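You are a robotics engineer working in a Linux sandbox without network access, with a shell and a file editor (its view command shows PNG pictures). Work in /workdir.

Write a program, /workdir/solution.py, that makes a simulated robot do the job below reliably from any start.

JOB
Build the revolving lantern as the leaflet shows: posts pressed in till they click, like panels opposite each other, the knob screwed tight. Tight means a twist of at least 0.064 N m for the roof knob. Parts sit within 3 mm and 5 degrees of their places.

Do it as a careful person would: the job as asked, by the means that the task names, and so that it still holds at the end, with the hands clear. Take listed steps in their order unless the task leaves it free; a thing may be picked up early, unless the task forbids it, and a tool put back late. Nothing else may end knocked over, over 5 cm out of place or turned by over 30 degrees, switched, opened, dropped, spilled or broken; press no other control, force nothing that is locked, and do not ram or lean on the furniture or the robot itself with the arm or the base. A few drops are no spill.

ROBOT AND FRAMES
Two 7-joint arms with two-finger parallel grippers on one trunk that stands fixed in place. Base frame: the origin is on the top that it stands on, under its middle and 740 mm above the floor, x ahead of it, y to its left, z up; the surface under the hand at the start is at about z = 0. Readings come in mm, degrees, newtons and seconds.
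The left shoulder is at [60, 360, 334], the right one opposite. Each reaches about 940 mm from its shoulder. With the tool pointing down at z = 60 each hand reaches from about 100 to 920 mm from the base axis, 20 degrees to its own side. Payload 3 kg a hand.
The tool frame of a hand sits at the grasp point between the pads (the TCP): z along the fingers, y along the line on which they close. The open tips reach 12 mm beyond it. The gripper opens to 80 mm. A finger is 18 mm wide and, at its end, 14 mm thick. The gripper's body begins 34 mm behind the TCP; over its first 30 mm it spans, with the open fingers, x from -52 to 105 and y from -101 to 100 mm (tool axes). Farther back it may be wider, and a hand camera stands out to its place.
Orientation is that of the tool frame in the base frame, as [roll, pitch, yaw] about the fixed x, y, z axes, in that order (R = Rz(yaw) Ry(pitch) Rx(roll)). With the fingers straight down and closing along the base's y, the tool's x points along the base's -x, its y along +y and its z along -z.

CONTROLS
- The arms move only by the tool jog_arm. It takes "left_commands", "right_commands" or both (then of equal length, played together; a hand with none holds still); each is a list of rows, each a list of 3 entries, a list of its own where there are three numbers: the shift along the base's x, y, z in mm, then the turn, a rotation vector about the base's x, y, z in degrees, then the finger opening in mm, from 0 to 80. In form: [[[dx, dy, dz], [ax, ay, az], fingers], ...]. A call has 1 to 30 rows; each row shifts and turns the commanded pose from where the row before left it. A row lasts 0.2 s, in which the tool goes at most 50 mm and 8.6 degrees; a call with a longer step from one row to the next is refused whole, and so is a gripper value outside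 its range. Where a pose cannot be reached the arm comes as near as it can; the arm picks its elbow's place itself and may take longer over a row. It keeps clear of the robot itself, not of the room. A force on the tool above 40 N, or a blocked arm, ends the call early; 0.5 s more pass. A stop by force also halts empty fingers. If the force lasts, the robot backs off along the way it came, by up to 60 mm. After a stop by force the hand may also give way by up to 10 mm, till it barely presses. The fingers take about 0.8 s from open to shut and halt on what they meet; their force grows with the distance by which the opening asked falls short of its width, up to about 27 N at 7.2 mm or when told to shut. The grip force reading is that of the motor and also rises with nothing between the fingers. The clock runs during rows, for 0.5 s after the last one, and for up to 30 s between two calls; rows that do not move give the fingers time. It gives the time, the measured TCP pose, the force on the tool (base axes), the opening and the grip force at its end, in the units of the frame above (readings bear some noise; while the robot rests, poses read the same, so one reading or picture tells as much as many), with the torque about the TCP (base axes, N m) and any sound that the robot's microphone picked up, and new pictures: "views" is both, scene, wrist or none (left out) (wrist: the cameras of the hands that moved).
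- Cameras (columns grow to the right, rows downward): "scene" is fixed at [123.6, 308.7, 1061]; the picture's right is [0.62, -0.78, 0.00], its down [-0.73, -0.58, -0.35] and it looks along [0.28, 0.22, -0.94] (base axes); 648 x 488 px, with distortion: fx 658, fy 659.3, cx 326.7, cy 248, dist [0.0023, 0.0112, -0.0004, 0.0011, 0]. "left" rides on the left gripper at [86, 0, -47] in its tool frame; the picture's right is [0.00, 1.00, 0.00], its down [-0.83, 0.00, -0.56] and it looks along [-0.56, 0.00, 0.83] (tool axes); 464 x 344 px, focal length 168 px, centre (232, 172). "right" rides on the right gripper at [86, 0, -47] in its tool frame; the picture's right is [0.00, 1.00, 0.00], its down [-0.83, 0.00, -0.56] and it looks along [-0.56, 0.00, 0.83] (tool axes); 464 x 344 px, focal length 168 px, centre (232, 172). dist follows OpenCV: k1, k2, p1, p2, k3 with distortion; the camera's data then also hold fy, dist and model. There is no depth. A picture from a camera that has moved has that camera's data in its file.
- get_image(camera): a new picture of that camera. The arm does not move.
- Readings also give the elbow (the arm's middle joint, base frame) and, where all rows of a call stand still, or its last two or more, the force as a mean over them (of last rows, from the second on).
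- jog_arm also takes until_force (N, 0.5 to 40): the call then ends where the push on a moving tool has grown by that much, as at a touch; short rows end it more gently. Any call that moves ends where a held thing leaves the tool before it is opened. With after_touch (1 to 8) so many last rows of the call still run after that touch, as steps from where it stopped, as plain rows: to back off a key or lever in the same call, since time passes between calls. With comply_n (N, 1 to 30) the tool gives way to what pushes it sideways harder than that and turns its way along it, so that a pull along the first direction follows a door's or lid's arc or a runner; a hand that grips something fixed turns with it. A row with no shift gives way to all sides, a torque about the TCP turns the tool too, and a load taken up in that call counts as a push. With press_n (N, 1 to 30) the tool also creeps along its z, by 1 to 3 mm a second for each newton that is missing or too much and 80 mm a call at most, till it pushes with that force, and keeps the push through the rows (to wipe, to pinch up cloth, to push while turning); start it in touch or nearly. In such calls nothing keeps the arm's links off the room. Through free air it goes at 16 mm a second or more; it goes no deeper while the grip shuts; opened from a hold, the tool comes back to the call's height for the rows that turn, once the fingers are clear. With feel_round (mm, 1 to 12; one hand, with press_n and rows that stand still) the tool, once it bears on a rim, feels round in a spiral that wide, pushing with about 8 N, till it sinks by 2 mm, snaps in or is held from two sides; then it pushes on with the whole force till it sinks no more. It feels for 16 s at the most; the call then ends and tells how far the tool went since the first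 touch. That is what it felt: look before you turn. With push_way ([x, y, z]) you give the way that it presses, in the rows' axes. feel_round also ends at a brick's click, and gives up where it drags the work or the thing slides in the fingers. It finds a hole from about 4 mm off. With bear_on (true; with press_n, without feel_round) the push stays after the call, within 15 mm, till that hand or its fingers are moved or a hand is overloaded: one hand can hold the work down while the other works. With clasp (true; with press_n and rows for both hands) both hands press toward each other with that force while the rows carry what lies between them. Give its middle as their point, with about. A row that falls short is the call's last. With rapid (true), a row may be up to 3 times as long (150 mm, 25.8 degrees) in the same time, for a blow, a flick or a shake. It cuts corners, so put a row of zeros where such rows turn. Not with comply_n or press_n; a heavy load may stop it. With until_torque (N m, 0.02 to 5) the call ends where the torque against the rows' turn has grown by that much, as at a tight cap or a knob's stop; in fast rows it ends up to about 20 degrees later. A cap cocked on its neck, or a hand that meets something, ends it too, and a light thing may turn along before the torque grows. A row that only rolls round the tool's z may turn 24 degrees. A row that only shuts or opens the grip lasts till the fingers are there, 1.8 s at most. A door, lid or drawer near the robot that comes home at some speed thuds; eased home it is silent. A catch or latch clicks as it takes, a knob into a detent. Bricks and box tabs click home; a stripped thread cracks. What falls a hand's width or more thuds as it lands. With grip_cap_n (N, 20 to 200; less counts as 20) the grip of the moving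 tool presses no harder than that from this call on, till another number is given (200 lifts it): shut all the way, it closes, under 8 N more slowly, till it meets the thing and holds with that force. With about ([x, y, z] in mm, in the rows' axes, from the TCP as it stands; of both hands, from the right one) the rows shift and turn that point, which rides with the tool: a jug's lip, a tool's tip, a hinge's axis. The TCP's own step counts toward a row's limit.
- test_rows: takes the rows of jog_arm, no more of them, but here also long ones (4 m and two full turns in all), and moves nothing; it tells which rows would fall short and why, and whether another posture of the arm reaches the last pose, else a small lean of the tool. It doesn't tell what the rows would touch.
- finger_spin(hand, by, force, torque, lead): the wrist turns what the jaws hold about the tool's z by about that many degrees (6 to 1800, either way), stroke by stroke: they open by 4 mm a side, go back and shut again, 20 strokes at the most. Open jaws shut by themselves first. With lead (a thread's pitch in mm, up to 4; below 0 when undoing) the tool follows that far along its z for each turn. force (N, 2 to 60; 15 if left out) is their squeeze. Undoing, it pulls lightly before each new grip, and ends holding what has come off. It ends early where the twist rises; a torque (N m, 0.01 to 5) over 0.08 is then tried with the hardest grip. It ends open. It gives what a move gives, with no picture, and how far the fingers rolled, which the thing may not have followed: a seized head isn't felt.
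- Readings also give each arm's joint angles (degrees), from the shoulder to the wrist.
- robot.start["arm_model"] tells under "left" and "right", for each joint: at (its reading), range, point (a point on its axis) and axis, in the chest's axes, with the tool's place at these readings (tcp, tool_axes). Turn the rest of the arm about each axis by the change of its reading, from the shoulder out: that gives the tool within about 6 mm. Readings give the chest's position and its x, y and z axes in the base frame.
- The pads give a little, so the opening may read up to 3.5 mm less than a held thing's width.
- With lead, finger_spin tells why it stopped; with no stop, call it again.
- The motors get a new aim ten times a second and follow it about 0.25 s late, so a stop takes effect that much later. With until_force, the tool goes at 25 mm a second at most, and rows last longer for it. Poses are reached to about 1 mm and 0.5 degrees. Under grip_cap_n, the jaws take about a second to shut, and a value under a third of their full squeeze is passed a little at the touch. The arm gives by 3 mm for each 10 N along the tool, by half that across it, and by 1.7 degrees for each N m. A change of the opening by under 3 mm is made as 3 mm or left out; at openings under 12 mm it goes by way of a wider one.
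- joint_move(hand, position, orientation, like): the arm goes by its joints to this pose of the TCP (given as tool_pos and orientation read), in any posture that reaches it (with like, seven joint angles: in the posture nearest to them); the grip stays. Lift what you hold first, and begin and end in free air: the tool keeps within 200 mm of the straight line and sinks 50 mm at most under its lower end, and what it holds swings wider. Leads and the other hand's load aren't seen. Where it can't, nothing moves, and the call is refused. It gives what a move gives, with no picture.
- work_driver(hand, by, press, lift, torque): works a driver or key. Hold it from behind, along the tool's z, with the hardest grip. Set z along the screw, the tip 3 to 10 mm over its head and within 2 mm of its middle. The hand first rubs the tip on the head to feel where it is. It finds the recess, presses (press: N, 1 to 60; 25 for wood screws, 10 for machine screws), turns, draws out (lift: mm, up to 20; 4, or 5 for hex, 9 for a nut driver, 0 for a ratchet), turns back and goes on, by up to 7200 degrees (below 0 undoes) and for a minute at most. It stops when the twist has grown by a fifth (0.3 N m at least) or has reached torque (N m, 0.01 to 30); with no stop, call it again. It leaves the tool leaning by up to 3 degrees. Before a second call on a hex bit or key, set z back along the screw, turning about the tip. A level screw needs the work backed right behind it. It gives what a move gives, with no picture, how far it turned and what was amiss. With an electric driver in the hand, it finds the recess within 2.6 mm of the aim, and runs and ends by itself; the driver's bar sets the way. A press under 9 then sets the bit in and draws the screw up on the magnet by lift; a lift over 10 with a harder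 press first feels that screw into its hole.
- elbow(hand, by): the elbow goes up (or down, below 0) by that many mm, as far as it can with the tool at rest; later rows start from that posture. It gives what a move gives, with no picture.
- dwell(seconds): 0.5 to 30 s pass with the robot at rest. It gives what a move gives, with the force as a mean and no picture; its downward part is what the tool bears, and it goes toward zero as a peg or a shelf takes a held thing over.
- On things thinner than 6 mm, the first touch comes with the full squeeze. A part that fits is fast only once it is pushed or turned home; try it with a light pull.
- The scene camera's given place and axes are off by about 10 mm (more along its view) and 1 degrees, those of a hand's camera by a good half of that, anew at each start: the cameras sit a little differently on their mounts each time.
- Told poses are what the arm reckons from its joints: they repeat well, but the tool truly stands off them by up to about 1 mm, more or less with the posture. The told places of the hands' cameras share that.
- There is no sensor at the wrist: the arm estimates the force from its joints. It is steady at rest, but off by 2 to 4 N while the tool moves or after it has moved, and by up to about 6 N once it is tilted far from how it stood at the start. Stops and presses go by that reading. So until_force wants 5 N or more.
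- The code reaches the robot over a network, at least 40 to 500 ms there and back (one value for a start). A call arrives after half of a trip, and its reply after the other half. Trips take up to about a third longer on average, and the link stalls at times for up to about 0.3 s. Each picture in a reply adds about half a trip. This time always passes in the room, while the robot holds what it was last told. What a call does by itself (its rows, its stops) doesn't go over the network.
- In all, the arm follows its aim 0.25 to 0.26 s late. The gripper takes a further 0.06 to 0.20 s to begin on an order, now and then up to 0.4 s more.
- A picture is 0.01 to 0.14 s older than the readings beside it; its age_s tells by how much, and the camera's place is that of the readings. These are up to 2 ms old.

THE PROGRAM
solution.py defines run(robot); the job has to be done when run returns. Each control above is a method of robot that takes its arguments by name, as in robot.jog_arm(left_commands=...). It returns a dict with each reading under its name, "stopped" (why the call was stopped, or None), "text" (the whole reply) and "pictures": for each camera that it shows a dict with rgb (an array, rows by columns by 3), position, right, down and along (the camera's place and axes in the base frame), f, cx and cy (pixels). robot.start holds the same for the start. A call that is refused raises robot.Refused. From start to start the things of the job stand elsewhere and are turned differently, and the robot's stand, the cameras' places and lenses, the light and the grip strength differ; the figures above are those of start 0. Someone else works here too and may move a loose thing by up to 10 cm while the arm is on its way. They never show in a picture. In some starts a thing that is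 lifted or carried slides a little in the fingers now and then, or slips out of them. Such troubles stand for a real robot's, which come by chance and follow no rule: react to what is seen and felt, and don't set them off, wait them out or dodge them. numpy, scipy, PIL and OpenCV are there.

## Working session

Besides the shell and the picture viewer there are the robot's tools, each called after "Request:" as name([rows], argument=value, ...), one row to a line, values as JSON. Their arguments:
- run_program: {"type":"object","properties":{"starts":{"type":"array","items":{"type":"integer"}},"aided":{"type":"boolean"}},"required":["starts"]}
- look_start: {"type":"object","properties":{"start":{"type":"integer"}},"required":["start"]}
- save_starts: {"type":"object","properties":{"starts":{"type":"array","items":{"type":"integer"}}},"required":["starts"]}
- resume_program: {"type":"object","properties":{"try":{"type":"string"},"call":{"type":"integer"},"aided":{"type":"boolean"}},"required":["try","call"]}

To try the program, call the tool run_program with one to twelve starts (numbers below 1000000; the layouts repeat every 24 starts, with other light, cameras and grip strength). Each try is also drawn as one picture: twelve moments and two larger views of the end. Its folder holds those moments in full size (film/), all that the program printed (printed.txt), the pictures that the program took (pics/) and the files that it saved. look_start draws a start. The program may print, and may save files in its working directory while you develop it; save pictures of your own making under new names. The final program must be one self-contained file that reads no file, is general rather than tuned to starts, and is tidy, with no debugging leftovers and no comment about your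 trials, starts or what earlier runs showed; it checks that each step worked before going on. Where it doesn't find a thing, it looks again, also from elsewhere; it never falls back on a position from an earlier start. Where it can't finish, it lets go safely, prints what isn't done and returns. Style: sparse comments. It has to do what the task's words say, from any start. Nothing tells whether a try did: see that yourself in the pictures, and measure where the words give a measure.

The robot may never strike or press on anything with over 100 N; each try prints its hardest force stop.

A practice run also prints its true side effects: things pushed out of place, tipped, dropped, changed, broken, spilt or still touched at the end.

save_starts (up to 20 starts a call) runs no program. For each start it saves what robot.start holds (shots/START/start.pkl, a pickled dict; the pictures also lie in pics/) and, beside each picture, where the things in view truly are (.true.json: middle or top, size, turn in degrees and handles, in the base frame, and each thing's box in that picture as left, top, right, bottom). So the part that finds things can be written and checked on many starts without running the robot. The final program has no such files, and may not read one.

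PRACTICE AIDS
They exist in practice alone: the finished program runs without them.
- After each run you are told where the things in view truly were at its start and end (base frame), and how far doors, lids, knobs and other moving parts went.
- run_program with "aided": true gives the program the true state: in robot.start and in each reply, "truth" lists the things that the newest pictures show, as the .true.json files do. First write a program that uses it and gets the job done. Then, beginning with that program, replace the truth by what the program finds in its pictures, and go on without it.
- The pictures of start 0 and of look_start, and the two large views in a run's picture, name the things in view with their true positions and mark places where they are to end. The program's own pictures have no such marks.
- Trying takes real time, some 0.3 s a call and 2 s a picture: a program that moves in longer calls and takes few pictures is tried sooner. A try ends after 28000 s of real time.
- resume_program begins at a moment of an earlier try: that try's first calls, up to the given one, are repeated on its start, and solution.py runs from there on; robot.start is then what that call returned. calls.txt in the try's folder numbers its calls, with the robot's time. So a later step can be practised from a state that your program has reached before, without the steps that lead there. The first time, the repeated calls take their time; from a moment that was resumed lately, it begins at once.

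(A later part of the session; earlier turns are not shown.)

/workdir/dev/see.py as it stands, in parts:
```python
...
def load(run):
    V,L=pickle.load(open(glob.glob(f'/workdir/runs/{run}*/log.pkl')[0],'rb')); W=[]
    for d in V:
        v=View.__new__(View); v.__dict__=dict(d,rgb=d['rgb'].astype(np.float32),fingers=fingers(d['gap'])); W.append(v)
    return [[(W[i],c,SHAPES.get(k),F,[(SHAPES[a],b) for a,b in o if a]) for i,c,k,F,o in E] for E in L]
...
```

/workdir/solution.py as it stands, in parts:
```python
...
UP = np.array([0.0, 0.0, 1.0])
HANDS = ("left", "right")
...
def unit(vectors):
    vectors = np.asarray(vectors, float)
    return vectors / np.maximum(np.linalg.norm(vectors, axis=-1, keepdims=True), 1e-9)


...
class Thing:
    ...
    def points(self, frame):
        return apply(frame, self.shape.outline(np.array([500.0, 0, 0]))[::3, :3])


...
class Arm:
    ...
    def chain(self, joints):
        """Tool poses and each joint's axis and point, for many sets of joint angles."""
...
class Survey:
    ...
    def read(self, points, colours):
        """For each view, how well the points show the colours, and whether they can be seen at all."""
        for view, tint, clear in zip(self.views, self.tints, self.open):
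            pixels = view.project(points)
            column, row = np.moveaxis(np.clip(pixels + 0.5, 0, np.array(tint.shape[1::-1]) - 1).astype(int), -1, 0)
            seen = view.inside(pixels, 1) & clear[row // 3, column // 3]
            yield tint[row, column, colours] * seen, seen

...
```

```bash
cd /workdir && cat src/g_look.py src/i_run.py && cat src/a_geom.py && cat mk fin tmp/s.sh tmp/n.sh dev/e9.py
```

```text
# ---------------------------------------------------------------- looking around

# Hand, bearing and distance from its shoulder of the looks over the table.
OVERLOOKS = (("right", 45, 430), ("right", 72, 560), ("left", -38, 420), ("left", 15, 400), ("left", 62, 400))
SPARE_LOOKS = (("left", 35, 520), ("left", -10, 540), ("left", -60, 540), ("left", -75, 380), ("right", 20, 430))


class Finder(Handler):
    def overlook(self, hand, bearing, radius):
        arm = self.arms[HANDS.index(hand)]
        self.use(arm)
        arm.opening = 0.0
        self.travel(arm, self.polar(arm, bearing, radius, 310, -28), 310, look=True)
        return arm.view()

    def look_at(self, arm, target, sides, distances, tilt):
        """Views of the target from about those sides and distances, as far as the arm gets there."""
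        space, views = self.space(), []
        options = list(itertools.product((0, -20, 20, -40, 40), (0, -12, -24, 12, -36), distances))
        for side in sides:
            tools = []
            for offset, tip, distance in options:
                axes = downward(arm.bearing(target)[0] + arm.sense * (side + offset), tip)
                tools.append(pose(target - axes @ (distance * MOUNT_AXES[:, 2] + MOUNT), axes))
            price = self.rate(arm, tools, arm.opening, space, 300)[0][0]
            price += np.abs(np.subtract(options, (0, tilt, distances[0]))) @ (1 / 40, 1 / 30, 1 / 50)
            for k in np.argsort(price)[:25]:
                height = max(240, min(arm.tool[2, 3], 300))
                if price[k] < 20 and self.way(arm, tools[k], height, onward=[moved(tools[k], 100 * UP)]):
                    try:
                        self.travel(arm, tools[k], height, look=True)
                        views.append(arm.view())
                    except Blocked:
                        self.back_off()
                    break
        return views

    def calibrate(self, arm):
        """Finds how the hand camera sits on its mount, from three close looks at the base, and gives those."""
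        base = self.base
        self.use(arm)
        for _ in range(3):
            arm.opening = 80.0
            views = self.look_at(arm, apply(base.frame, (0, 0, BASE_TOP)), (-80, 30, 140), (165, 200, 240), -6)
            others = self.around(base.place, base)

            def layout(x):
                frame = swayed(base.frame, np.array([x[6], x[7], 0, 0, 0, x[8]]))
                return [(view, view.told @ nudge(x[:6]), base.shape, frame, others) for view in views]

            x, share, _ = fit(layout, (8, 8, 8, 1, 1, 1, 8, 8, 4), (20, 14, 10, 6, 4, 2, 2))
            self.note("lens", arm.hand, x, share, entries=layout(x))
            if share > 0.7 and len(views) > 1:
                arm.lens, base.frame = x[:6], layout(x)[0][3]
                return views
            self.find(base, 0)
        raise Failed("the %s camera could not be set by the base" % arm.hand)

    def correct(self, views):
        for view in views:
            view.camera = view.told @ nudge(self.arms[HANDS.index(view.hand)].lens)

    def align(self, views):
        """Refines the mounts of both cameras together with the places of the base, the frame and the roof."""
        large = self.things[:3]
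        pairs = [(view, k, self.around(thing.place, thing)) for view in views for k, thing in enumerate(large)
                 if view.inside(view.project(thing.place), 20)]

        def frames(x):
            return [swayed(thing.frame, np.insert(free, 2, [0, 0, 0])) for thing, free in zip(large, x[12:].reshape(3, 3))]

        def layout(x):
            lenses, places = {hand: nudge(x[6 * k:]) for k, hand in enumerate(HANDS)}, frames(x)
            return [(view, view.told @ lenses[view.hand], large[k].shape, places[k], others) for view, k, others in pairs]

        start = np.concatenate([arm.lens for arm in self.arms] + [np.zeros(9)])
        x, share, _ = fit(layout, (8, 8, 8, 1, 1, 1) * 2 + (8, 8, 4) * 3, (12, 9, 7, 5, 4, 3, 2, 2), start)
        self.note("align", x, share, entries=layout(x))
        for arm, lens in zip(self.arms, x[:12].reshape(2, 6)):
            arm.lens = lens
        for thing, frame in zip(large, frames(x)):
            thing.frame = frame
        self.correct(views)

    def take_stock(self, views):
        """Finds all parts and the room between them; gives the poorest match, which is 0 if a part is missing."""
        survey, things, poorest = Survey(views, [self.body], rough=not self.things), [], 1.0
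        table = survey.table()
        for kind in ("base", "frame", "roof", "rack", "stand", "drum", "lamp", "knob"):
            thing = Thing(kind)
            contents = [Thing(part, None, colour, thing, slot) for part, slot, colour in CONTENTS.get(kind, [])]
            share, thing.frame = survey.locate(kind, table > 0, contents, fallen=kind == "knob")
            poorest = min(poorest, share)
            self.note("stock", kind, np.round(survey.last[:2], 2).tolist())
            if thing.frame is None:
                return 0.0
            for part in contents:
                part.frame = thing.frame @ part.slot
            if kind == "stand":
                contents.sort(key=lambda panel: survey.yellowness(panel.frame, [(t.shape, t.frame) for t in contents if t is not panel]))
                for panel, colour in zip(contents, ("red", "red", "yellow", "yellow")):
                    panel.colour = colour
            for part in [thing] + contents:
                survey.cover(part.shape, part.frame)
                things.append(part)
        self.things, self.base, self.table, self.clutter = things, things[0], table > 0, survey.clutter(table)
        return poorest

    def survey(self):
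        for arm in self.arms:
            arm.opening = 0.0
            arm.go(moved(arm.tool, max(360 - arm.tool[2, 3], 1) * UP))
        self.active, spares = self.arms[0], list(SPARE_LOOKS)
        views = [self.overlook(*spot) for spot in OVERLOOKS]
        while not self.take_stock(views):
            if not spares:
                raise Failed("not all parts of the kit are to be seen")
            views.append(self.overlook(*spares.pop(0)))
        close = [view for arm in sorted(self.arms, key=lambda arm: arm is not self.active) for view in self.calibrate(arm)]
        self.correct(views)
        self.note("survey", entries=[(v, v.camera, self.base.shape, self.base.frame, []) for v in views])
        for again in itertools.count():
            base = self.base.frame
            poorest = self.take_stock(views)
            self.base.frame = base
            self.align(views + close)
            if again and (poorest > 0.48 or not spares):
                break
            if again:
                views.append(self.overlook(*spares.pop(0)))

    def search_holder(self, thing, views):
        """Finds the rack or the stand anew if it is in view but not where it was."""
        holder = thing.holder
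        contents = [t for t in self.things if t.holder is holder and t is not thing]
        views = [view for view in views if view.inside(view.project(holder.place), 30) and apart(view.camera, holder.frame) < 450]
        others = self.around(holder.place, thing, holder, *contents, radius=400)
        parts = [(holder.shape, np.eye(4))] + [(t.shape, t.slot) for t in contents]
        if len(views) < 2 or refine_group(parts, holder.frame, views, others, (3, 3, 0.01, 0.01, 0.01, 2))[0] > 0.5:
            return
        survey = Survey(views, others)
        frame = survey.locate(holder.kind, np.linalg.norm(GRID - holder.place[:2], axis=2) < 130, contents + [thing], 0.55)[1]
        self.note("search", holder.kind, np.round(survey.last[:3], 2).tolist(), None if frame is None else frame[:3, 3])
        if frame is not None:
            holder.frame = frame
            for part in contents + [thing]:
                part.frame = frame @ part.slot

    def search_lantern(self, views):
        """Finds the half-built lantern by its edges, near where it stood."""
        home, fits = self.base.frame, []
        for shift in sorted(lattice(range(-100, 101, 20), range(-100, 101, 20), [0]), key=np.linalg.norm)[:97]:
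            self.place_lantern(moved(home, shift))
            fits.append(self.refit_lantern(views, 8.0, (12, 8, 4, 2)))
            if fits[-1][0] > 0.75:
                break
        share, frame = max(fits, key=lambda entry: entry[0])
        self.place_lantern(frame if share > 0.55 else home)
        return share > 0.55

    def search(self, thing, views, region, least):
        """Sets the thing's frame if the views show it in the region."""
        if thing is self.base and any(t.seat is not None for t in self.things) and self.search_lantern(views):
            return True
        if thing.holder:
            self.search_holder(thing, views)
        unknown = [thing] + [t for t in self.things if thing is self.base and t.seat is not None]
        others, results = self.around(thing.place, *unknown, radius=2000), []
        if thing.kind in OUTLINES:
            alike = [(t.shape, t.frame) for t in self.things if t is not thing and t.kind in OUTLINES[thing.kind][4]]
            seeds = [thing.frame] + ([thing.holder.frame @ thing.slot] if thing.holder else [])
            results = Survey(views, [self.body] + alike).anyhow(thing.kind, region, seeds, others)
            results += [(0.75, *self.refit(thing, views, frame=slot)) for slot in seeds[1:]]
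        elif thing.place[2] > 3 and not thing.fallen:
            share, frame = self.refit(thing, views)
            if share > FAIR[thing.kind] and apart(views[0].camera, frame) < 400:
                results = [(1.0, share, frame)]
        survey = Survey(views, others)
        frame = survey.locate(thing.kind, region, least=least, fallen=thing.kind in FALLEN, results=results)[1]
        self.note("search", thing.kind, np.round(survey.last[:4], 2).tolist(), None if frame is None else frame[:3, 3],
                  entries=[(v, v.camera, thing.shape, thing.frame if frame is None else frame, survey.known) for v in views])
        if frame is None:
            return False
        if thing.kind == "panel":
            frame = survey.right_way_up(frame, thing.colour) if frame[2, 2] < 0.7 else frame
        elif thing.kind not in SLIM and lean_of(frame) < 8 and frame[2, 3] < 6:
            frame = flat(*apply(frame, (0, 0, 10))[:2], 0, yaw_of(frame))
        if thing is self.base:
            self.place_lantern(frame @ flat(yaw=90 * round(wrap(yaw_of(thing.frame) - yaw_of(frame)) / 90)))
        else:
            thing.frame = frame
        return True

    def search_near(self, thing, least):
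        target, views = apply(thing.frame, (0, 0, MIDDLE.get(thing.kind, 0))), []
        target[2] = np.clip(target[2], 20, 70)
        for arm in sorted(self.arms, key=lambda arm: arm is not self.active):
            if len(views) < 2:
                self.use(arm)
                arm.opening = 80.0
                views += self.look_at(arm, target, (-70, 30, 130), (235, 280, 330), -6 if thing.kind == "lamp" else -18)
        near = np.linalg.norm(GRID - target[:2], axis=2) < 220
        return bool(views) and self.search(thing, views, self.table & near, least)

    def find(self, thing, least=0.55):
        """Looks for a thing that has got away: round its last place, and then all over the table."""
        if self.search_near(thing, least):
            return
        views = []
        for spots in (OVERLOOKS, SPARE_LOOKS):
            views += [self.overlook(*spot) for spot in spots]
            if self.search(thing, views, self.table, 0.0) and self.search_near(thing, least):
                return
        raise Failed("the %s is not to be found" % thing.kind)


def run(robot):
    builder = Builder(robot)
    try:
        builder.survey()
        builder.build()
        print("The lantern is built.")
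    except Exception as trouble:
        missing = [kind for kind in FITS if builder.loose(kind) or not builder.things]
        print("Not finished: %s. Still to fit: %s." % (trouble, ", ".join(missing)))
    builder.retire()
    for doubt in builder.doubts:
        print("In doubt: %s." % doubt)
"""Builds the revolving lantern with two arms, guided by the hand cameras and by touch."""
import contextlib
import functools
import itertools

import cv2
import numpy as np
from scipy.spatial.transform import Rotation

UP = np.array([0.0, 0.0, 1.0])
HANDS = ("left", "right")


# ---------------------------------------------------------------- geometry

def turn(vector):
    return Rotation.from_rotvec(np.radians(np.asarray(vector, float))).as_matrix()


def turn_of(matrix):
    return np.degrees(Rotation.from_matrix(matrix[:3, :3]).as_rotvec())


def pose(position=(0, 0, 0), rotation=None):
    result = np.eye(4)
    result[:3, 3] = position
    if rotation is not None:
        result[:3, :3] = rotation
    return result


def flat(x=0.0, y=0.0, z=0.0, yaw=0.0):
    return pose((x, y, z), turn((0, 0, yaw)))


def nudge(six):
    return pose(six[:3], turn(six[3:6]))


def moved(frame, shift):
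    return pose(frame[:3, 3] + shift, frame[:3, :3])


def swayed(frame, six, pivot=(0, 0, 0)):
    """The frame shifted and turned along the room's axes, about a point of its own."""
    axes = turn(six[3:6]) @ frame[:3, :3]
    return pose(apply(frame, pivot) + six[:3] - axes @ pivot, axes)


def inverse(frame):
    return pose(-frame[:3, :3].T @ frame[:3, 3], frame[:3, :3].T)


def apply(frame, points):
    return np.asarray(points, float) @ frame[:3, :3].T + frame[:3, 3]


def unit(vectors):
    vectors = np.asarray(vectors, float)
    return vectors / np.maximum(np.linalg.norm(vectors, axis=-1, keepdims=True), 1e-9)


def wrap(angle, period=360.0):
    return (angle + period / 2) % period - period / 2


def yaw_of(frame):
    return np.degrees(np.arctan2(frame[1, 0], frame[0, 0]))


def lean_of(frame):
    return np.degrees(np.arccos(np.clip(frame[2, 2], -1, 1)))


def downward(yaw, tilt=0.0):
    """Tool axes with the hand camera facing `yaw` and the fingers tipped that way by `tilt`."""
    return turn((0, 0, yaw)) @ turn((0, -tilt, 0)) @ np.diag([-1.0, 1.0, -1.0])


def apart(a, b):
    return np.linalg.norm(a[:3, 3] - b[:3, 3])


def stride(a, b, step, swing):
    """The shift and the turn of the equal steps from one pose to another, and their number."""
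    shift, twist = (b - a)[:3, 3], turn_of(b[:3, :3] @ a[:3, :3].T)
    count = int(max(1, np.ceil(np.linalg.norm(shift) / step), np.ceil(np.linalg.norm(twist) / swing)))
    return shift / count, twist / count, count

#!/bin/bash
cat src/[a-h]_*.py dev/dlib.py dev/$1.py > solution.py && python3 dev/lint.py solution.py
#!/usr/bin/env python3
import ast,glob,subprocess,sys
src=''.join(open(f).read() for f in sorted(glob.glob('/workdir/src/[a-i]_*.py')))
lines=src.split('\n'); drop=set()
for n in ast.walk(ast.parse(src)):
    if isinstance(n,ast.Expr) and isinstance(n.value,ast.Call) and isinstance(n.value.func,ast.Attribute) and n.value.func.attr in('note','truth','check') and getattr(n.value.func.value,'id','')=='self':
        drop|=set(range(n.lineno,n.end_lineno+1))
    elif isinstance(n,ast.Assign) and isinstance(n.targets[0],ast.Attribute) and n.targets[0].attr in('refusal','last'):
        drop|=set(range(n.lineno,n.end_lineno+1))
    elif isinstance(n,ast.FunctionDef) and n.name=='note':
        drop|=set(range(n.lineno,n.end_lineno+2))
out='\n'.join(l for i,l in enumerate(lines,1) if i not in drop)
ast.parse(out); dst=sys.argv[1] if len(sys.argv)>1 else '/workdir/solution.py'
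open(dst,'w').write(out); subprocess.run(['python3','/workdir/dev/lint.py',dst]); print(out.count('\n'),'lines')
#!/bin/bash
for r in runs/$1*/; do echo "== $r $(grep -c '^shut' $r/notes.txt) grips; $(grep -c SLID $r/notes.txt) slid"; sed 's/ M\[[^]]*\]//; s/; the commanded pose.*//; s/  */ /g' $r/notes.txt | grep -E "^(HARD|dragged|LOST|Setback|Blocked|BUMP|MISS|JOINT|short|DONE|doubts|found|knob|FORCED|.*Failed:|.*Error| OFF)" | cut -c1-${2:-150}; done
#!/bin/bash
# usage: n.sh run [pattern]
sed 's/stopped in row \([0-9]*\) ([a-z]* hand): the force on the tool changed by as much as was asked; the commanded.*/TOUCH\1/; s/ M\[[^]]*\]//; s/; the commanded pose.*//; s/  */ /g' runs/$1*/notes.txt | grep -E "${2:-.}" | cut -c1-${3:-170}
class Dev(Logged,Builder):
    def find(self,thing,least=0.55):
        try: super().find(thing,least)
        finally:
            self.truth(self.active,thing.kind,near=thing.place)
            self.note('found',thing.kind,apply(thing.frame,(0,0,{'lamp':12,'spindle':52,'drum':29,'post':68.5,'knob':18}.get(thing.kind,0))),lean_of(thing.frame))
def run(robot):
    d=Dev(robot)
    try: d.survey(); d.compare(); d.build(); d.note('DONE')
    except Exception: d.note('EXC',traceback.format_exc()[-900:])
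    try: d.retire()
    except Exception: d.note('EXC',traceback.format_exc()[-900:])
    d.note('doubts',d.doubts); d.dump()
```

```bash
cd /workdir && for r in runs/05[0-8]_*/ runs/060_*/; do [ -f $r/notes.txt ] && echo "$r $(grep -E '^in ' $r/notes.txt | awk '$2>195' | sed 's/ M\[[^]]*\]//; s/stopped in row \([0-9]*\).*/T\1/; s/  */ /g' | cut -c1-100 | head -3 | tr '\n' '|')"; done; tmp/n.sh 060_start48 | grep -n -A40 -m1 -E "^refit knob" | cut -c1-170; cat dev/dlib.py | head -70
```

```text
runs/050_start1/ in 207.34 r t955 [325.7 -87.1 222.6] F[-2.4 1.4 0.5] gap 24.8/28 T4|in 207.31 r t963 [326.1 -86.3 222.4] F[-2.4 0.9 1.1] gap 24.8/28 T4|in 207.19 r t972 [326.4 -87.8 222.1] F[-1.3 2.4 0.7] gap 24.8/28 T4|
runs/050_start15/ in 203.52 l t1185 [402.2 214.6 216.9] F[ 1.6 -0.2 -1.2] gap 24.4/41 T5|
runs/050_start2/ in 203.43 r t1180 [241.1 -70.1 217.8] F[0.8 0.9 2.1] gap 25.0/33 T5|
runs/050_start3/ in 202.80 r t929 [241.4 -10.6 217.9] F[ 1.5 -2. 2.8] gap 24.6/30 T5|
runs/050_start7/ in 203.78 r t1313 [227.8 -20. 217.4] F[-0.2 2.5 0.2] gap 24.8/26 T5|
runs/050_start9/ in 203.43 l t992 [199. -60.7 217.9] F[-0.9 -0.1 1.4] gap 24.4/28 T5|
runs/060_start48/ in 206.91 l t873 [416.1 274.7 220.6] F[ 1.5 0.6 -3.3] gap 25.1/30 T4|
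runs/060_start53/ in 203.20 r t1467 [214.4 -11. 217.8] F[-2. -0.7 0.4] gap 24.8/32 T5|
runs/060_start59/ in 203.21 r t1013 [220.7 -40.3 217.9] F[0.6 1.7 1.4] gap 25.1/42 T5|
runs/060_start60/ 
runs/060_start62/ in 203.13 l t1066 [414. 207.2 216.5] F[1. 0.2 2.6] gap 24.3/35 T5|
runs/060_start64/ in 202.96 l t1075 [239.9 -9.5 217.8] F[-3.2 0.4 2.1] gap 25.1/29 T6|
runs/060_start65/ in 203.30 l t1029 [226.4 -84.6 218.5] F[-0.6 0.7 1.2] gap 25.1/36 hardest press of base, trunk or ar|
runs/060_start67/ in 203.66 l t1097 [389.4 178.5 217.6] F[-2.9 1.8 1.9] gap 25.0/35 T5|
import pickle, traceback, time
np.set_printoptions(precision=2, suppress=True, linewidth=190)
NAMES={'lantern base':'base','round lamp':'lamp','brass spindle':'spindle','picture drum':'drum','top frame':'frame','lantern roof':'roof','grooved post':'post','roof knob':'knob','red lantern panel':'panel','yellow lantern panel':'panel'}
_call=Arm.call
def _logged(self,name,**k):
    r=_call(self,name,**k)
    if 'passed its limit' in r['text'] or 'leant' in r['text']:
        open('notes.txt','a').write('HARD %s t%.0f %s %s %s\n'%(name,r['clock'],self.hand,self.tool[:3,3].round(),[l[:150] for l in r['text'].split('\n') if 'its limit' in l or 'leant' in l]))
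    return r
Arm.call=_logged
class Logged:
    LOG=[]; VIEWS=[]; TEXT=[]
    def note(self,*words,arm=None,entries=None,**data):
        s=' '.join(('%.2f'%w if isinstance(w,float) else str(w)) for w in words)
        if arm is not None:
            r=arm.reading; extra=[l for l in r['text'].split('\n') if l.strip() and not l.startswith(('clock','left_','right_','chest','left joints','right joints','stops so'))]
            s+=' %s t%.0f %s F%s M%s gap %.1f/%.0f %s'%(arm.hand[0],r['clock'],arm.tool[:3,3].round(1),arm.force,r[arm.hand+'_moment'],arm.gap,r[arm.hand+'_grasp_force'],' | '.join(extra)[:260])
        if entries is not None:
            names={id(v):k for k,v in SHAPES.items()}; E=[]
            for e in entries:
                if not any(e[0] is v for v in self.VIEWS): self.VIEWS.append(e[0])
                E.append(([e[0] is v for v in self.VIEWS].index(True),e[1],names.get(id(e[2])),e[3],[(names.get(id(a)),b) for a,b in e[4]]))
            s='#%d '%len(self.LOG)+s; self.LOG.append(E)
        self.TEXT.append(s); open('notes.txt','a').write(s+'\n')
    def dump(self):
        V=[dict(v.__dict__,rgb=v.rgb.astype(np.uint8),fingers=None) for v in self.VIEWS]
        pickle.dump((V,self.LOG),open('log.pkl','wb'))
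    def truth(self,arm,*kinds,near=None):
        for t in arm.reading.get('truth',[]):
            if NAMES.get(t['name']) in kinds and (near is None or np.hypot(*(np.array(t['centre'][:2])-near[:2]))<110): self.note('    truth',t['name'],t['centre'],t['yaw'],t['tilt'],t['foot_top_z'])
    def check(self,load):
        h={'lamp':12,'spindle':52,'drum':29,'post':68.5,'panel':54,'frame':5.5,'roof':36,'knob':18}[load.thing.kind]; c=apply(load.frame,(0,0,h))
        for t in load.arm.reading.get('truth',[]):
            if NAMES.get(t['name'])==load.thing.kind and np.linalg.norm(c-t['centre'])<30: self.note('    err',load.thing.kind,((t['centre']-c)@load.arm.tool[:3,:3]).round(1),'tilt',t['tilt'],'%.1f'%lean_of(load.frame))
    def from_truth(self,tr):
        T=[]
        for t in tr:
            k=NAMES.get(t['name']); c=t['centre']
            if not k:
                if 'leaflet' in t['name']:
                    loc=apply(inverse(flat(c[0],c[1],0,t['yaw'])),lift(GRID,0)); m=(abs(loc[...,0])<210)&(abs(loc[...,1])<97)
                    self.clutter[m]=np.maximum(self.clutter[m],np.minimum((loc[...,1][m]+97)*1.9,265))
                elif 'hold' not in t['name']:
                    loc=apply(inverse(flat(c[0],c[1],0,t['yaw'])),lift(GRID,0)); m=(abs(loc[...,0])<t['size'][0]/2+2)&(abs(loc[...,1])<t['size'][1]/2+2)
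                    self.clutter[m]=np.maximum(self.clutter[m],t['foot_top_z'][1])
                continue
            F=flat(c[0],c[1],t['foot_top_z'][0],t['yaw'])
            if k=='knob': F=flat(c[0],c[1],13,t['yaw'])@pose((0,0,0),turn((0,90,0)))@pose((0,0,-18))
            T.append(Thing(k,F,t['name'].split()[0] if k=='panel' else None))
        P=sorted([t for t in T if t.kind=='post'],key=lambda t:t.place[0]); T.append(Thing('rack',flat(*P[1].place[:2],0,yaw_of(P[1].frame)+90)))
        P=[t for t in T if t.kind=='panel']; T.append(Thing('stand',flat(*np.mean([p.place[:2] for p in P],0),0,yaw_of(P[0].frame))))
        self.things=T; self.base=[t for t in T if t.kind=='base'][0]
        self.table=(GRID[...,1]<max(t.place[1] for t in T)+70)&(GRID[...,0]<700)
    def compare(self):
        for t in self.robot.start.get('truth',[]):
            k=NAMES.get(t['name']); C=[u for u in self.things if u.kind==k and (u.colour or '') in t['name']]
            if C:
                d=min(np.hypot(*(apply(u.frame,(0,0,18))-t['centre'])[:2]) for u in C)
                if d>4: self.note('    OFF',t['name'],'%.0f'%d)
        pickle.dump(self.robot.start.get('truth',[]),open('truth.pkl','wb'))
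```

```bash
cd /workdir && grep -n -i -B1 -A8 "knob" src/c_parts.py | sed -n 1,90p; tmp/n.sh 060_start60 | grep -n -B8 -A6 "^dragged"
```

```text
119-
120:def knob_shape():
121-    shape = Shape()
122-    for r0, z0, r1, z1, count in ((13, 0, 12.8, 17, 8), (12, 17.3, 5.5, 21, 2), (5.5, 21, 7.7, 27, 3),
123-                                  (7.7, 27, 4.7, 32, 3), (4.7, 32, 0.6, 36, 3)):
124-        shape.cone(r0, z0, r1, z1, BRASS, count)
125-    shape.ring(13, 0, ANY, 24)
126-    shape.ring(12.3, 17.3, ANY, 24)
127-    shape.ring(3.2, 0, DARK, 10)
128-    return shape
--
142-          "post": post_shape(), "panel": panel_shape(), "frame": frame_shape(), "roof": roof_shape(),
143:          "knob": knob_shape(), "rack": slab_shape(112, 22, 19), "stand": slab_shape(40, 75, 22)}
144-
145-
146-# The share of its edges that a picture shows of a thing whose place is right.
147-FAIR = {"base": 0.7, "lamp": 0.7, "spindle": 0.7, "drum": 0.62, "post": 0.68, "panel": 0.68, "frame": 0.7,
148:        "roof": 0.62, "knob": 0.62}
149:MIDDLE = {"lamp": 11.0, "spindle": 52.0, "drum": 28.0, "post": 68.0, "panel": 54.0, "frame": 6.0, "roof": 20.0, "knob": 12.0}
150-
151-
152-class Thing:
153-    """A part with its frame in the room; `slot` is its frame in its holder's, `seat` that in the base's once it is fitted."""
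154-
155-    def __init__(self, kind, frame=None, colour=None, holder=None, slot=None):
156-        self.kind, self.frame, self.colour, self.holder, self.slot = kind, frame, colour, holder, slot
157-        self.shape, self.grip, self.seat = SHAPES[kind], kind, None
151- err post [ 0.3 -0.1 -1.1] tilt 0 0.2
152-#45 lantern [-0.15 0.32 0.04 0.01 0. 0.01] 1.00
153-off [-0.85 0.1 0.37] [-0.06 0.2 -0.45]
154-#46 held post 0.94 1.94 1.94
155- err post [ 0.5 0. -0.4] tilt 1 0.4
156-#47 lantern [ 0.35 -0.19 0.23 0.01 0.01 -0.05] 1.00
157-off [ 1.04 -0.74 -0.25] [-0.31 -0.25 0.11]
158-in 11.57 l t441 [274.6 124.7 120. ] F[-0.3 1.5 0.1] gap 17.9/40 
159:dragged [396. 180.] l t449 [418.8 108.1 120.1] F[-3.2 -1.1 -0.5] gap 17.9/41 heard: thud
160-#48 lantern [ 1.45 -2.29 0.09 0. 0. 1.96] 0.44
161-#49 lantern [-5.98 0.99 0.13 0.01 0. 2.01] 0.95
162-press l t457 [413.9 110.2 144.5] F[-2.2 1.7 17.1] gap 10.3/0 heard: snap
163- truth lantern base [388.0, 181.0, 11.0] 66.00 0 [0.0, 22.0]
164- truth picture drum [419.0, 219.0, 51.0] -40.00 180 [22.0, 80.0]
165- truth grooved post [416.0, 110.0, 78.0] -114.00 0 [9.0, 146.0]
```

```bash
cd /workdir && tmp/n.sh 060_start48 | grep -B22 -A36 -m1 -E "^in 206.91" | cut -c1-150; echo; tmp/n.sh 050_start1/ | head -0; sed 's/ M\[[^]]*\]//; s/; the commanded pose.*//; s/  */ /g' runs/050_start1/notes.txt | grep -B8 -A30 -m1 "^in 207.34" | cut -c1-150; sed -n 100,119p src/c_parts.py
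```

```text
#143 refit knob [ 0.01 0. -0.03 -0. -0. 0. ] 0.10
Setback: the knob could not be reached: the knob is not where it was
posture left 30.52 [-10. -21. -15. 155. -7. 46. -20.] [-25. -20. 0. 155. 0. 46. -25.]
#144 search knob [[0.92, 0.9, 0.0]] [390.7 617.35 0. ]
posture left 30.26 [ -1. -12. -27. 160. -33. 26. -104.] [ -26. -11. 0. 161. -23. 24. -111.]
== left 0.88 tilt 0 yaw 100 [0. 0.] 
#145 refit knob [-0.03 0.03 -0.04 -0. -0. 0. ] 0.84
#146 refit knob [-0.02 -0.02 -0.09 -0.01 0. 0. ] 0.86
down [-0.08 0.13 0.08] l t854 [390.8 617.3 14.3] F[1.7 0.7 0.2] gap 43.6/0 
shut l t856 [390.8 617.2 14.3] F[1.6 0.6 0.1] gap 25.2/30 
== left 0.88 tilt 0 yaw -148 [0. 0.] 
#147 held knob 0.87 1.79 1.78
 err knob [-0.2 -0.4 -0. ] tilt 0 1.3
#148 lantern [ 0.37 -0.07 -0.05 0.06 -0.07 -0.06] 0.91
#149 held knob 0.82 1.75 1.80
 err knob [-0.4 -0.5 0.1] tilt 1 0.3
#150 lantern [ 0.11 0.24 0.12 0.04 -0.07 -0.06] 0.89
off [0.36 0.49 0. ] [-0.02 -0.33 0.01]
#151 held knob 0.85 1.82 1.84
 err knob [-1. 0. 0.3] tilt 1 0.3
#152 lantern [ 0.19 0.06 -0.07 0.08 -0.12 -0.01] 0.86
off [-0.74 0.24 0.37] [ 0.14 0.29 -0.07]
in 206.91 l t873 [416.1 274.7 220.6] F[ 1.5 0.6 -3.3] gap 25.1/30 TOUCH4
MISS knob 9.90
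#153 held knob 0.88 1.84 1.87
 err knob [-0.9 -0.5 -0.1] tilt 0 0.5
#154 lantern [ 2.24 1.02 0.22 -0.02 0.03 -0.14] 0.39
#155 lantern [ 7.71 -8.05 0.85 -0.04 0.03 -0.05] 0.42
Setback: the base is not seen where it was
posture left 58.30 [ -3. -18. -35. 150. -16. 45. -106.] [ -38. -15. 0. 150. -1. 44. -117.]
#156 lantern [-0.58 -0.04 -4.02 -0.11 0.07 0.15] 0.57
#157 lantern [ 3.41 -1.66 1.08 0.02 -0.04 -1.9 ] 0.18
#158 lantern [ 3.35 1.47 1.8 0.04 -0.03 -0.54] 0.20
#159 lantern [-2.76 0.97 -0.72 0.01 -0.02 0.11] 0.18
#160 lantern [-9.66 4.21 0.75 0.01 0.02 -1.83] 0.24
#161 lantern [-4.19 5.21 -1.59 0.03 -0.01 0.25] 0.25
#162 lantern [ 4.28 5.09 -1.34 -0. 0.01 1.7 ] 0.21
#163 lantern [-5.98 -3.05 -2.66 -0.04 0.05 -0.06] 0.29
#164 lantern [ 3.6 -4.89 -2.3 -0.02 0.03 0.53] 0.21
#165 lantern [ 0.06 8.32 -0.77 0.01 0. 1.51] 0.18
#166 lantern [-1.58 -1.08 -0.17 0.03 -0. 6.58] 0.22
#167 lantern [-3.08 -2.73 1.1 0. -0.01 5.61] 0.17
#168 lantern [ 1.99 -2.75 -0.64 0. -0.02 5.67] 0.14
#169 lantern [ 1.34 -3.63 -1.17 0. -0. 0.38] 0.19
#170 lantern [-0.42 1.74 -0.48 -0.01 -0. -5.71] 0.17
#171 lantern [ 8.35 1.58 -0.18 0.01 -0.01 -2.77] 0.19
#172 lantern [-5.33 -0.26 -2.04 0. 0.04 0.14] 0.21
#173 lantern [-1.68 3.16 -1.02 -0. -0.01 -8.23] 0.18
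#174 lantern [-2.81 1.75 -0.71 0.01 -0. -3.71] 0.18
#175 lantern [-5.38 4.66 1.08 -0.04 -0.03 -0.88] 0.20
#176 lantern [-0.71 5.29 -2.26 -0. 0.03 0.82] 0.19
#177 lantern [-3. -2.72 0.08 0.01 -0.01 -3.87] 0.14
#178 lantern [ 2.69 -0.22 0.53 -0.01 0. 2.35] 0.12
#179 lantern [-2.31 -1.55 0.17 -0.01 0. 0.64] 0.22
#180 lantern [ 1.76 -4.94 0.87 -0.01 0. 7.9 ] 0.24
#181 lantern [ 1.77 0.53 0.12 0. -0.01 -0.67] 0.16
#182 lantern [ 3.29 0.65 -0.57 -0.02 -0. 0.48] 0.15
#183 lantern [ 0.37 -0.94 0.21 0.01 -0. -1.68] 0.17
#184 lantern [-1.06 -2.03 0.01 -0.01 -0.02 0.55] 0.22

#143 held knob 0.73 1.66 1.65
 err knob [ 1.4 0.3 -0.9] tilt 2 0.7
#144 lantern [-0.55 0.58 0.17 -0.01 0.01 -0.08] 0.87
off [-0.33 -0.94 0.83] [-0.4 0.51 -0.05]
#145 held knob 0.72 1.57 1.61
 err knob [ 0.5 -0.4 -1.1] tilt 2 0.3
#146 lantern [ 0.1 -0.17 -0.04 -0.01 0.01 -0. ] 0.92
off [-0.18 -0.13 -0.14] [-0.26 0.05 -0.05]
in 207.34 r t955 [325.7 -87.1 222.6] F[-2.4 1.4 0.5] gap 24.8/28 stopped in row 4 (right hand): the force on the tool changed by as much as was asked
MISS knob 10.33
#147 held knob 0.66 1.48 1.52
 err knob [ 1.6 -0.4 -0.8] tilt 1 0.5
#148 lantern [-0.09 0.16 0.25 -0.03 -0. 0.03] 0.88
#149 held knob 0.70 1.56 1.57
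 err knob [ 0.4 -0.5 -0.7] tilt 1 0.5
#150 lantern [-0.03 -0.2 -0.02 -0.03 0.01 -0.02] 0.90
off [-0.01 -0.16 0.27] [-0.19 -0.45 -0.05]
#151 held knob 0.72 1.61 1.61
 err knob [ 0.8 -0.1 -1.1] tilt 2 0.4
#152 lantern [ 0.06 0.16 -0. -0.03 0.01 0.04] 0.85
off [-0.17 0.54 -0.1 ] [-0.31 0.19 0.51]
in 207.31 r t963 [326.1 -86.3 222.4] F[-2.4 0.9 1.1] gap 24.8/28 stopped in row 4 (right hand): the force on the tool changed by as much as was asked
MISS knob 10.30
#153 held knob 0.67 1.53 1.56
 err knob [ 0.8 -0.3 -0.5] tilt 1 0.3
#154 lantern [ 0.06 0.18 0.11 -0.04 0. -0.07] 0.83
#155 held knob 0.72 1.64 1.67
 err knob [ 0.8 0.1 -0.7] tilt 1 0.2
#156 lantern [ 0.02 -0.41 0.23 -0.05 0.01 0.05] 0.87
off [ 0.42 -0.1 -0.02] [ 0.19 -0.13 0.02]
#157 held knob 0.76 1.65 1.67
 err knob [ 1. -0.2 -0.9] tilt 2 0.3
#158 lantern [-0.16 0.08 -0. -0.04 0.01 -0.02] 0.89
off [-0.72 -0.14 0.08] [-0. 0.25 -0.47]
in 207.19 r t972 [326.4 -87.8 222.1] F[-1.3 2.4 0.7] gap 24.8/28 stopped in row 4 (right hand): the force on the tool changed by as much as was asked
MISS knob 10.18
#159 held knob 0.67 1.56 1.60
 err knob [ 1.1 0.2 -0.5] tilt 1 0.2
#160 lantern [ 0.29 0.25 0.1 -0.03 0. 0.03] 0.85
        shape.ring(4.45, 11, ANY, 10, corner)
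        shape.block((40, -68, 0), (68, 68, 11), flat(yaw=90 * k))
    return shape


def roof_shape():
    shape = Shape()
    shape.square(66, 17, ANY, 20)
    shape.square(66, 13, GREEN, 10)
    shape.block((-66, -66, 13), (66, 66, 17))
    shape.block((-39, -39, 0), (39, 39, 13))
    shape.cone(66, 17, 40, 24, count=0, sides=4)
    shape.cone(40, 24, 9, 43, count=0, sides=4)
    shape.cone(10.9, 44, 10.9, 61, ANY, 4)
    shape.ring(10.9, 61, ANY, 20)
    shape.cone(2.8, 61, 2.8, 71, BRASS, 3)
    shape.ring(2.1, 72, ANY, 8)
    return shape

sed: can't read runs/050_start1/*/notes.txt: No such file or directory
```

```bash
cd /workdir && tmp/n.sh 060_start65 . 220 | grep -B14 -A6 -m1 "^HARD"; grep -n -i "lean\|hardest" runs/060_start65/printed.txt runs/060_start65/*.txt | cut -c1-260 | head -8; awk '$0 ~ /9[34][0-9]\.[0-9]/' runs/060_start65/calls.txt | cut -c1-260 | head -24
```

```text
down [-0.45 0.26 0.16] l t859 [503.3 222.1 16.6] F[ 0.3 -0.1 0.4] gap 53.6/0 
shut l t861 [503.2 222.2 16.5] F[0.2 0.1 0.4] gap 35.6/36 
set l t874 [375.5 100.9 16.3] F[-0.7 0.4 0. ] gap 35.5/35 TOUCH5
posture left 12.22 [ 29. 10. 9. 154. -6. 16. -136.] [ 39. 10. 0. 154. -0. 16. -140.]
#138 search knob [[0.92, 0.88, 92.01], [0.92, 0.86, 92.01], [0.92, 0.86, 92.01], [0.92, 0.58, 0.0]] [373.61 84.36 13.4 ]
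posture left 13.14 [ 22. -7. 18. 156. -17. 24. -115.] [ 39. -7. 0. 156. -22. 25. -112.]
posture left 56.35 [-92. 14. -64. 103. 8. 101. -9.] [-150. 7. 0. 103. -0. 100. -0.]
posture right 2.70 [-96. -7. -4. 118. -0. 79. 0.] [-100. -7. 0. 118. 0. 79. 0.]
== right 0.00 tilt 40 yaw -90 [0. 0.] 
== stand 22.00 [376. 92.47 19.27] 26.00
#139 refit knob [ 0.09 -0.09 -0.33 -3.45 0.01 -0.06] 0.85
#140 refit knob [-0.02 0.16 -0.53 -0.73 0. 0.12] 0.86
down [ 0.16 -0.11 -0.01] r t936 [373.8 96.6 17.2] F[1.1 2.5 2. ] gap 45.4/0 
shut r t938 [373.6 96.5 17. ] F[1.8 2.1 2.4] gap 24.8/36 
HARD jog_arm t948 right [379. 96. 26.] ['the right wrist leant on something, up to 41 N']
set r t948 [378.8 96.4 26.2] F[-0.9 0.9 0.9] gap 24.8/36 the right wrist leant on something, up to 41 N | hardest press of base, trunk or arm so far: 39 N | stopped in row 5 (right hand): the arm was blocked (hand on som
HARD jog_arm t949 right [379. 96. 26.] ['the right wrist leant on something, up to 11 N']
HARD jog_arm t951 right [379. 95. 86.] ['the right wrist leant on something, up to 10 N']
posture right 94.39 [ 21. 28. 31. 136. 8. 2. -50.] [ 59. 24. 0. 131. 62. 12. -91.]
UNWOUND right 1.70 [ 52. 6. 3. 102. -0. 82. 0.] r t955 [377.9 95.4 379.7] F[0.3 2.2 0.3] gap 38.8/0 hardest press of base, trunk or arm so far: 39 N
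#141 search knob [[0.92, 0.78, 0.0]] [385.5 85.59 0. ]
runs/060_start65/notes.txt:101:#24 leaning spindle [-0.26  0.17 -0.05  0.79 -0.66 -0.  ] 0.95
runs/060_start65/notes.txt:103:#25 leaning spindle [-0.26  0.17 -0.05  0.79 -0.66 -0.  ] 0.95
runs/060_start65/notes.txt:132:#35 leaning drum [-1.09 -0.2   0.47  0.27  0.43  0.  ] 0.86
runs/060_start65/notes.txt:161:#46 leaning drum [-0.62  0.39  0.26  0.68  0.05 -0.  ] 0.88
runs/060_start65/notes.txt:194:#57 leaning drum [-0.55 -0.21  0.43  0.29 -0.03 -0.  ] 0.89
runs/060_start65/notes.txt:226:#68 leaning drum [-0.33  0.8   0.08 -2.22 -0.89 -0.  ] 0.86
runs/060_start65/notes.txt:259:#79 leaning drum [-0.47  0.22  0.47 -2.7  -0.7  -0.  ] 0.95
runs/060_start65/notes.txt:382:#120 leaning drum [-0.3  -0.19  0.52 -3.18 -0.43 -0.  ] 0.77
532 930.3 s jog_arm
533 933.5 s jog_arm
534 936.5 s jog_arm
535 938.2 s jog_arm
536 939.8 s jog_arm
537 941.6 s jog_arm
538 941.7 s test_rows
539 944.3 s jog_arm
540 946.1 s jog_arm
541 947.9 s jog_arm
542 949.1 s jog_arm
```

View /workdir/runs/060_start65/film/09_946s.png

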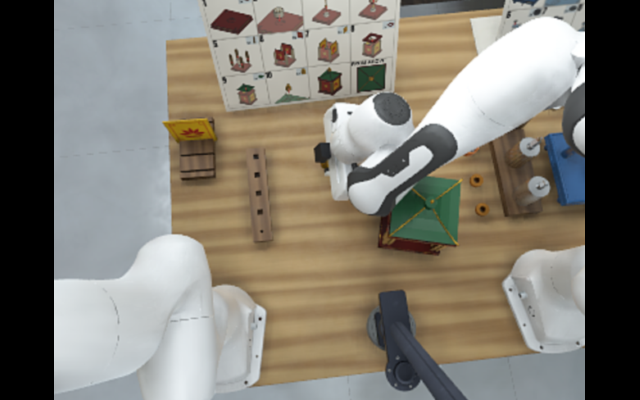

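```bash
cd /workdir && ./mk e9 && cat > tmp/t30.py <<'E'
import pickle,sys,glob
exec(open('/workdir/solution.py').read())
st=pickle.load(open(sorted(glob.glob('shots/*/start.pkl'))[0],'rb'))
class R: start=st
for h in HANDS:
    a=Arm(R,h); print(h,a.axes.round(2).tolist(),a.points.round().tolist(),a.rest, a.rest_tool[:3,3])
    head=unit((a.rest_tool[:3,3]-a.shoulder)*(1,1,0)); print('left-ness',np.cross(UP,head)@a.axes[5])
a=Arm(R,'right')
for j in ([21,28,31,136,8,2,-50],[59,24,0,131,62,12,-91]):
    T,ax,pt=a.chain(np.array([j],float)); print(T[0,:3,3].round(),'wrist',pt[0,5].round(),'axis',ax[0,5].round(2),'bulge',(pt[0,5]+85*ax[0,5]).round(),(pt[0,5]-85*ax[0,5]).round())
E
python3 tmp/t30.py; grep -E "truth lantern (base|roof)" runs/060_start65/notes.txt | tail -3
```

```text
left [[0.0, 0.0, -1.0], [-1.0, -0.01, 0.0], [-0.0, 0.27, -0.96], [-1.0, 0.02, 0.01], [-0.01, -0.73, 0.68], [-1.0, 0.01, -0.0], [-0.0, -0.0, 1.0]] [[60.0, 360.0, 334.0], [60.0, 360.0, 334.0], [61.0, 274.0, 638.0], [62.0, 354.0, 661.0], [68.0, 691.0, 460.0], [68.0, 691.0, 460.0], [69.0, 780.0, 354.0]] [-90.34 -15.71   1.62 148.5    0.67  47.03 -89.25] [ 69.5 780.  253.7]
left-ness 0.9999584038987501
right [[0.0, 0.0, 1.0], [-0.66, 0.75, 0.0], [0.16, 0.14, 0.98], [-0.72, 0.7, 0.02], [0.57, 0.6, -0.56], [-0.72, 0.69, 0.0], [0.0, 0.0, -1.0]] [[60.0, -360.0, 334.0], [60.0, -360.0, 334.0], [111.0, -316.0, 643.0], [167.0, -258.0, 625.0], [420.0, 6.0, 480.0], [420.0, 6.0, 480.0], [480.0, 69.0, 373.0]] [ 41.42  12.32   4.45 111.57  -1.13  56.14  46.4 ] [480.2  69.3 273. ]
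left-ness 0.9999120249217933
[388.  93.  87.] wrist [316. -37. 256.] axis [-0.63  0.72  0.28] bulge [262.  25. 280.] [369. -98. 231.]
[377.  94.  85.] wrist [287.  18. 276.] axis [0.01 0.93 0.37] bulge [288.  97. 308.] [286. -61. 244.]
    truth lantern base [227.0, -84.0, 11.0] 166.00 0 [0.0, 22.0]
    truth lantern roof [226.0, -84.0, 172.0] 76.00 0 [136.0, 208.0]
    truth lantern base [227.0, -84.0, 11.0] 166.00 0 [0.0, 22.0]
```

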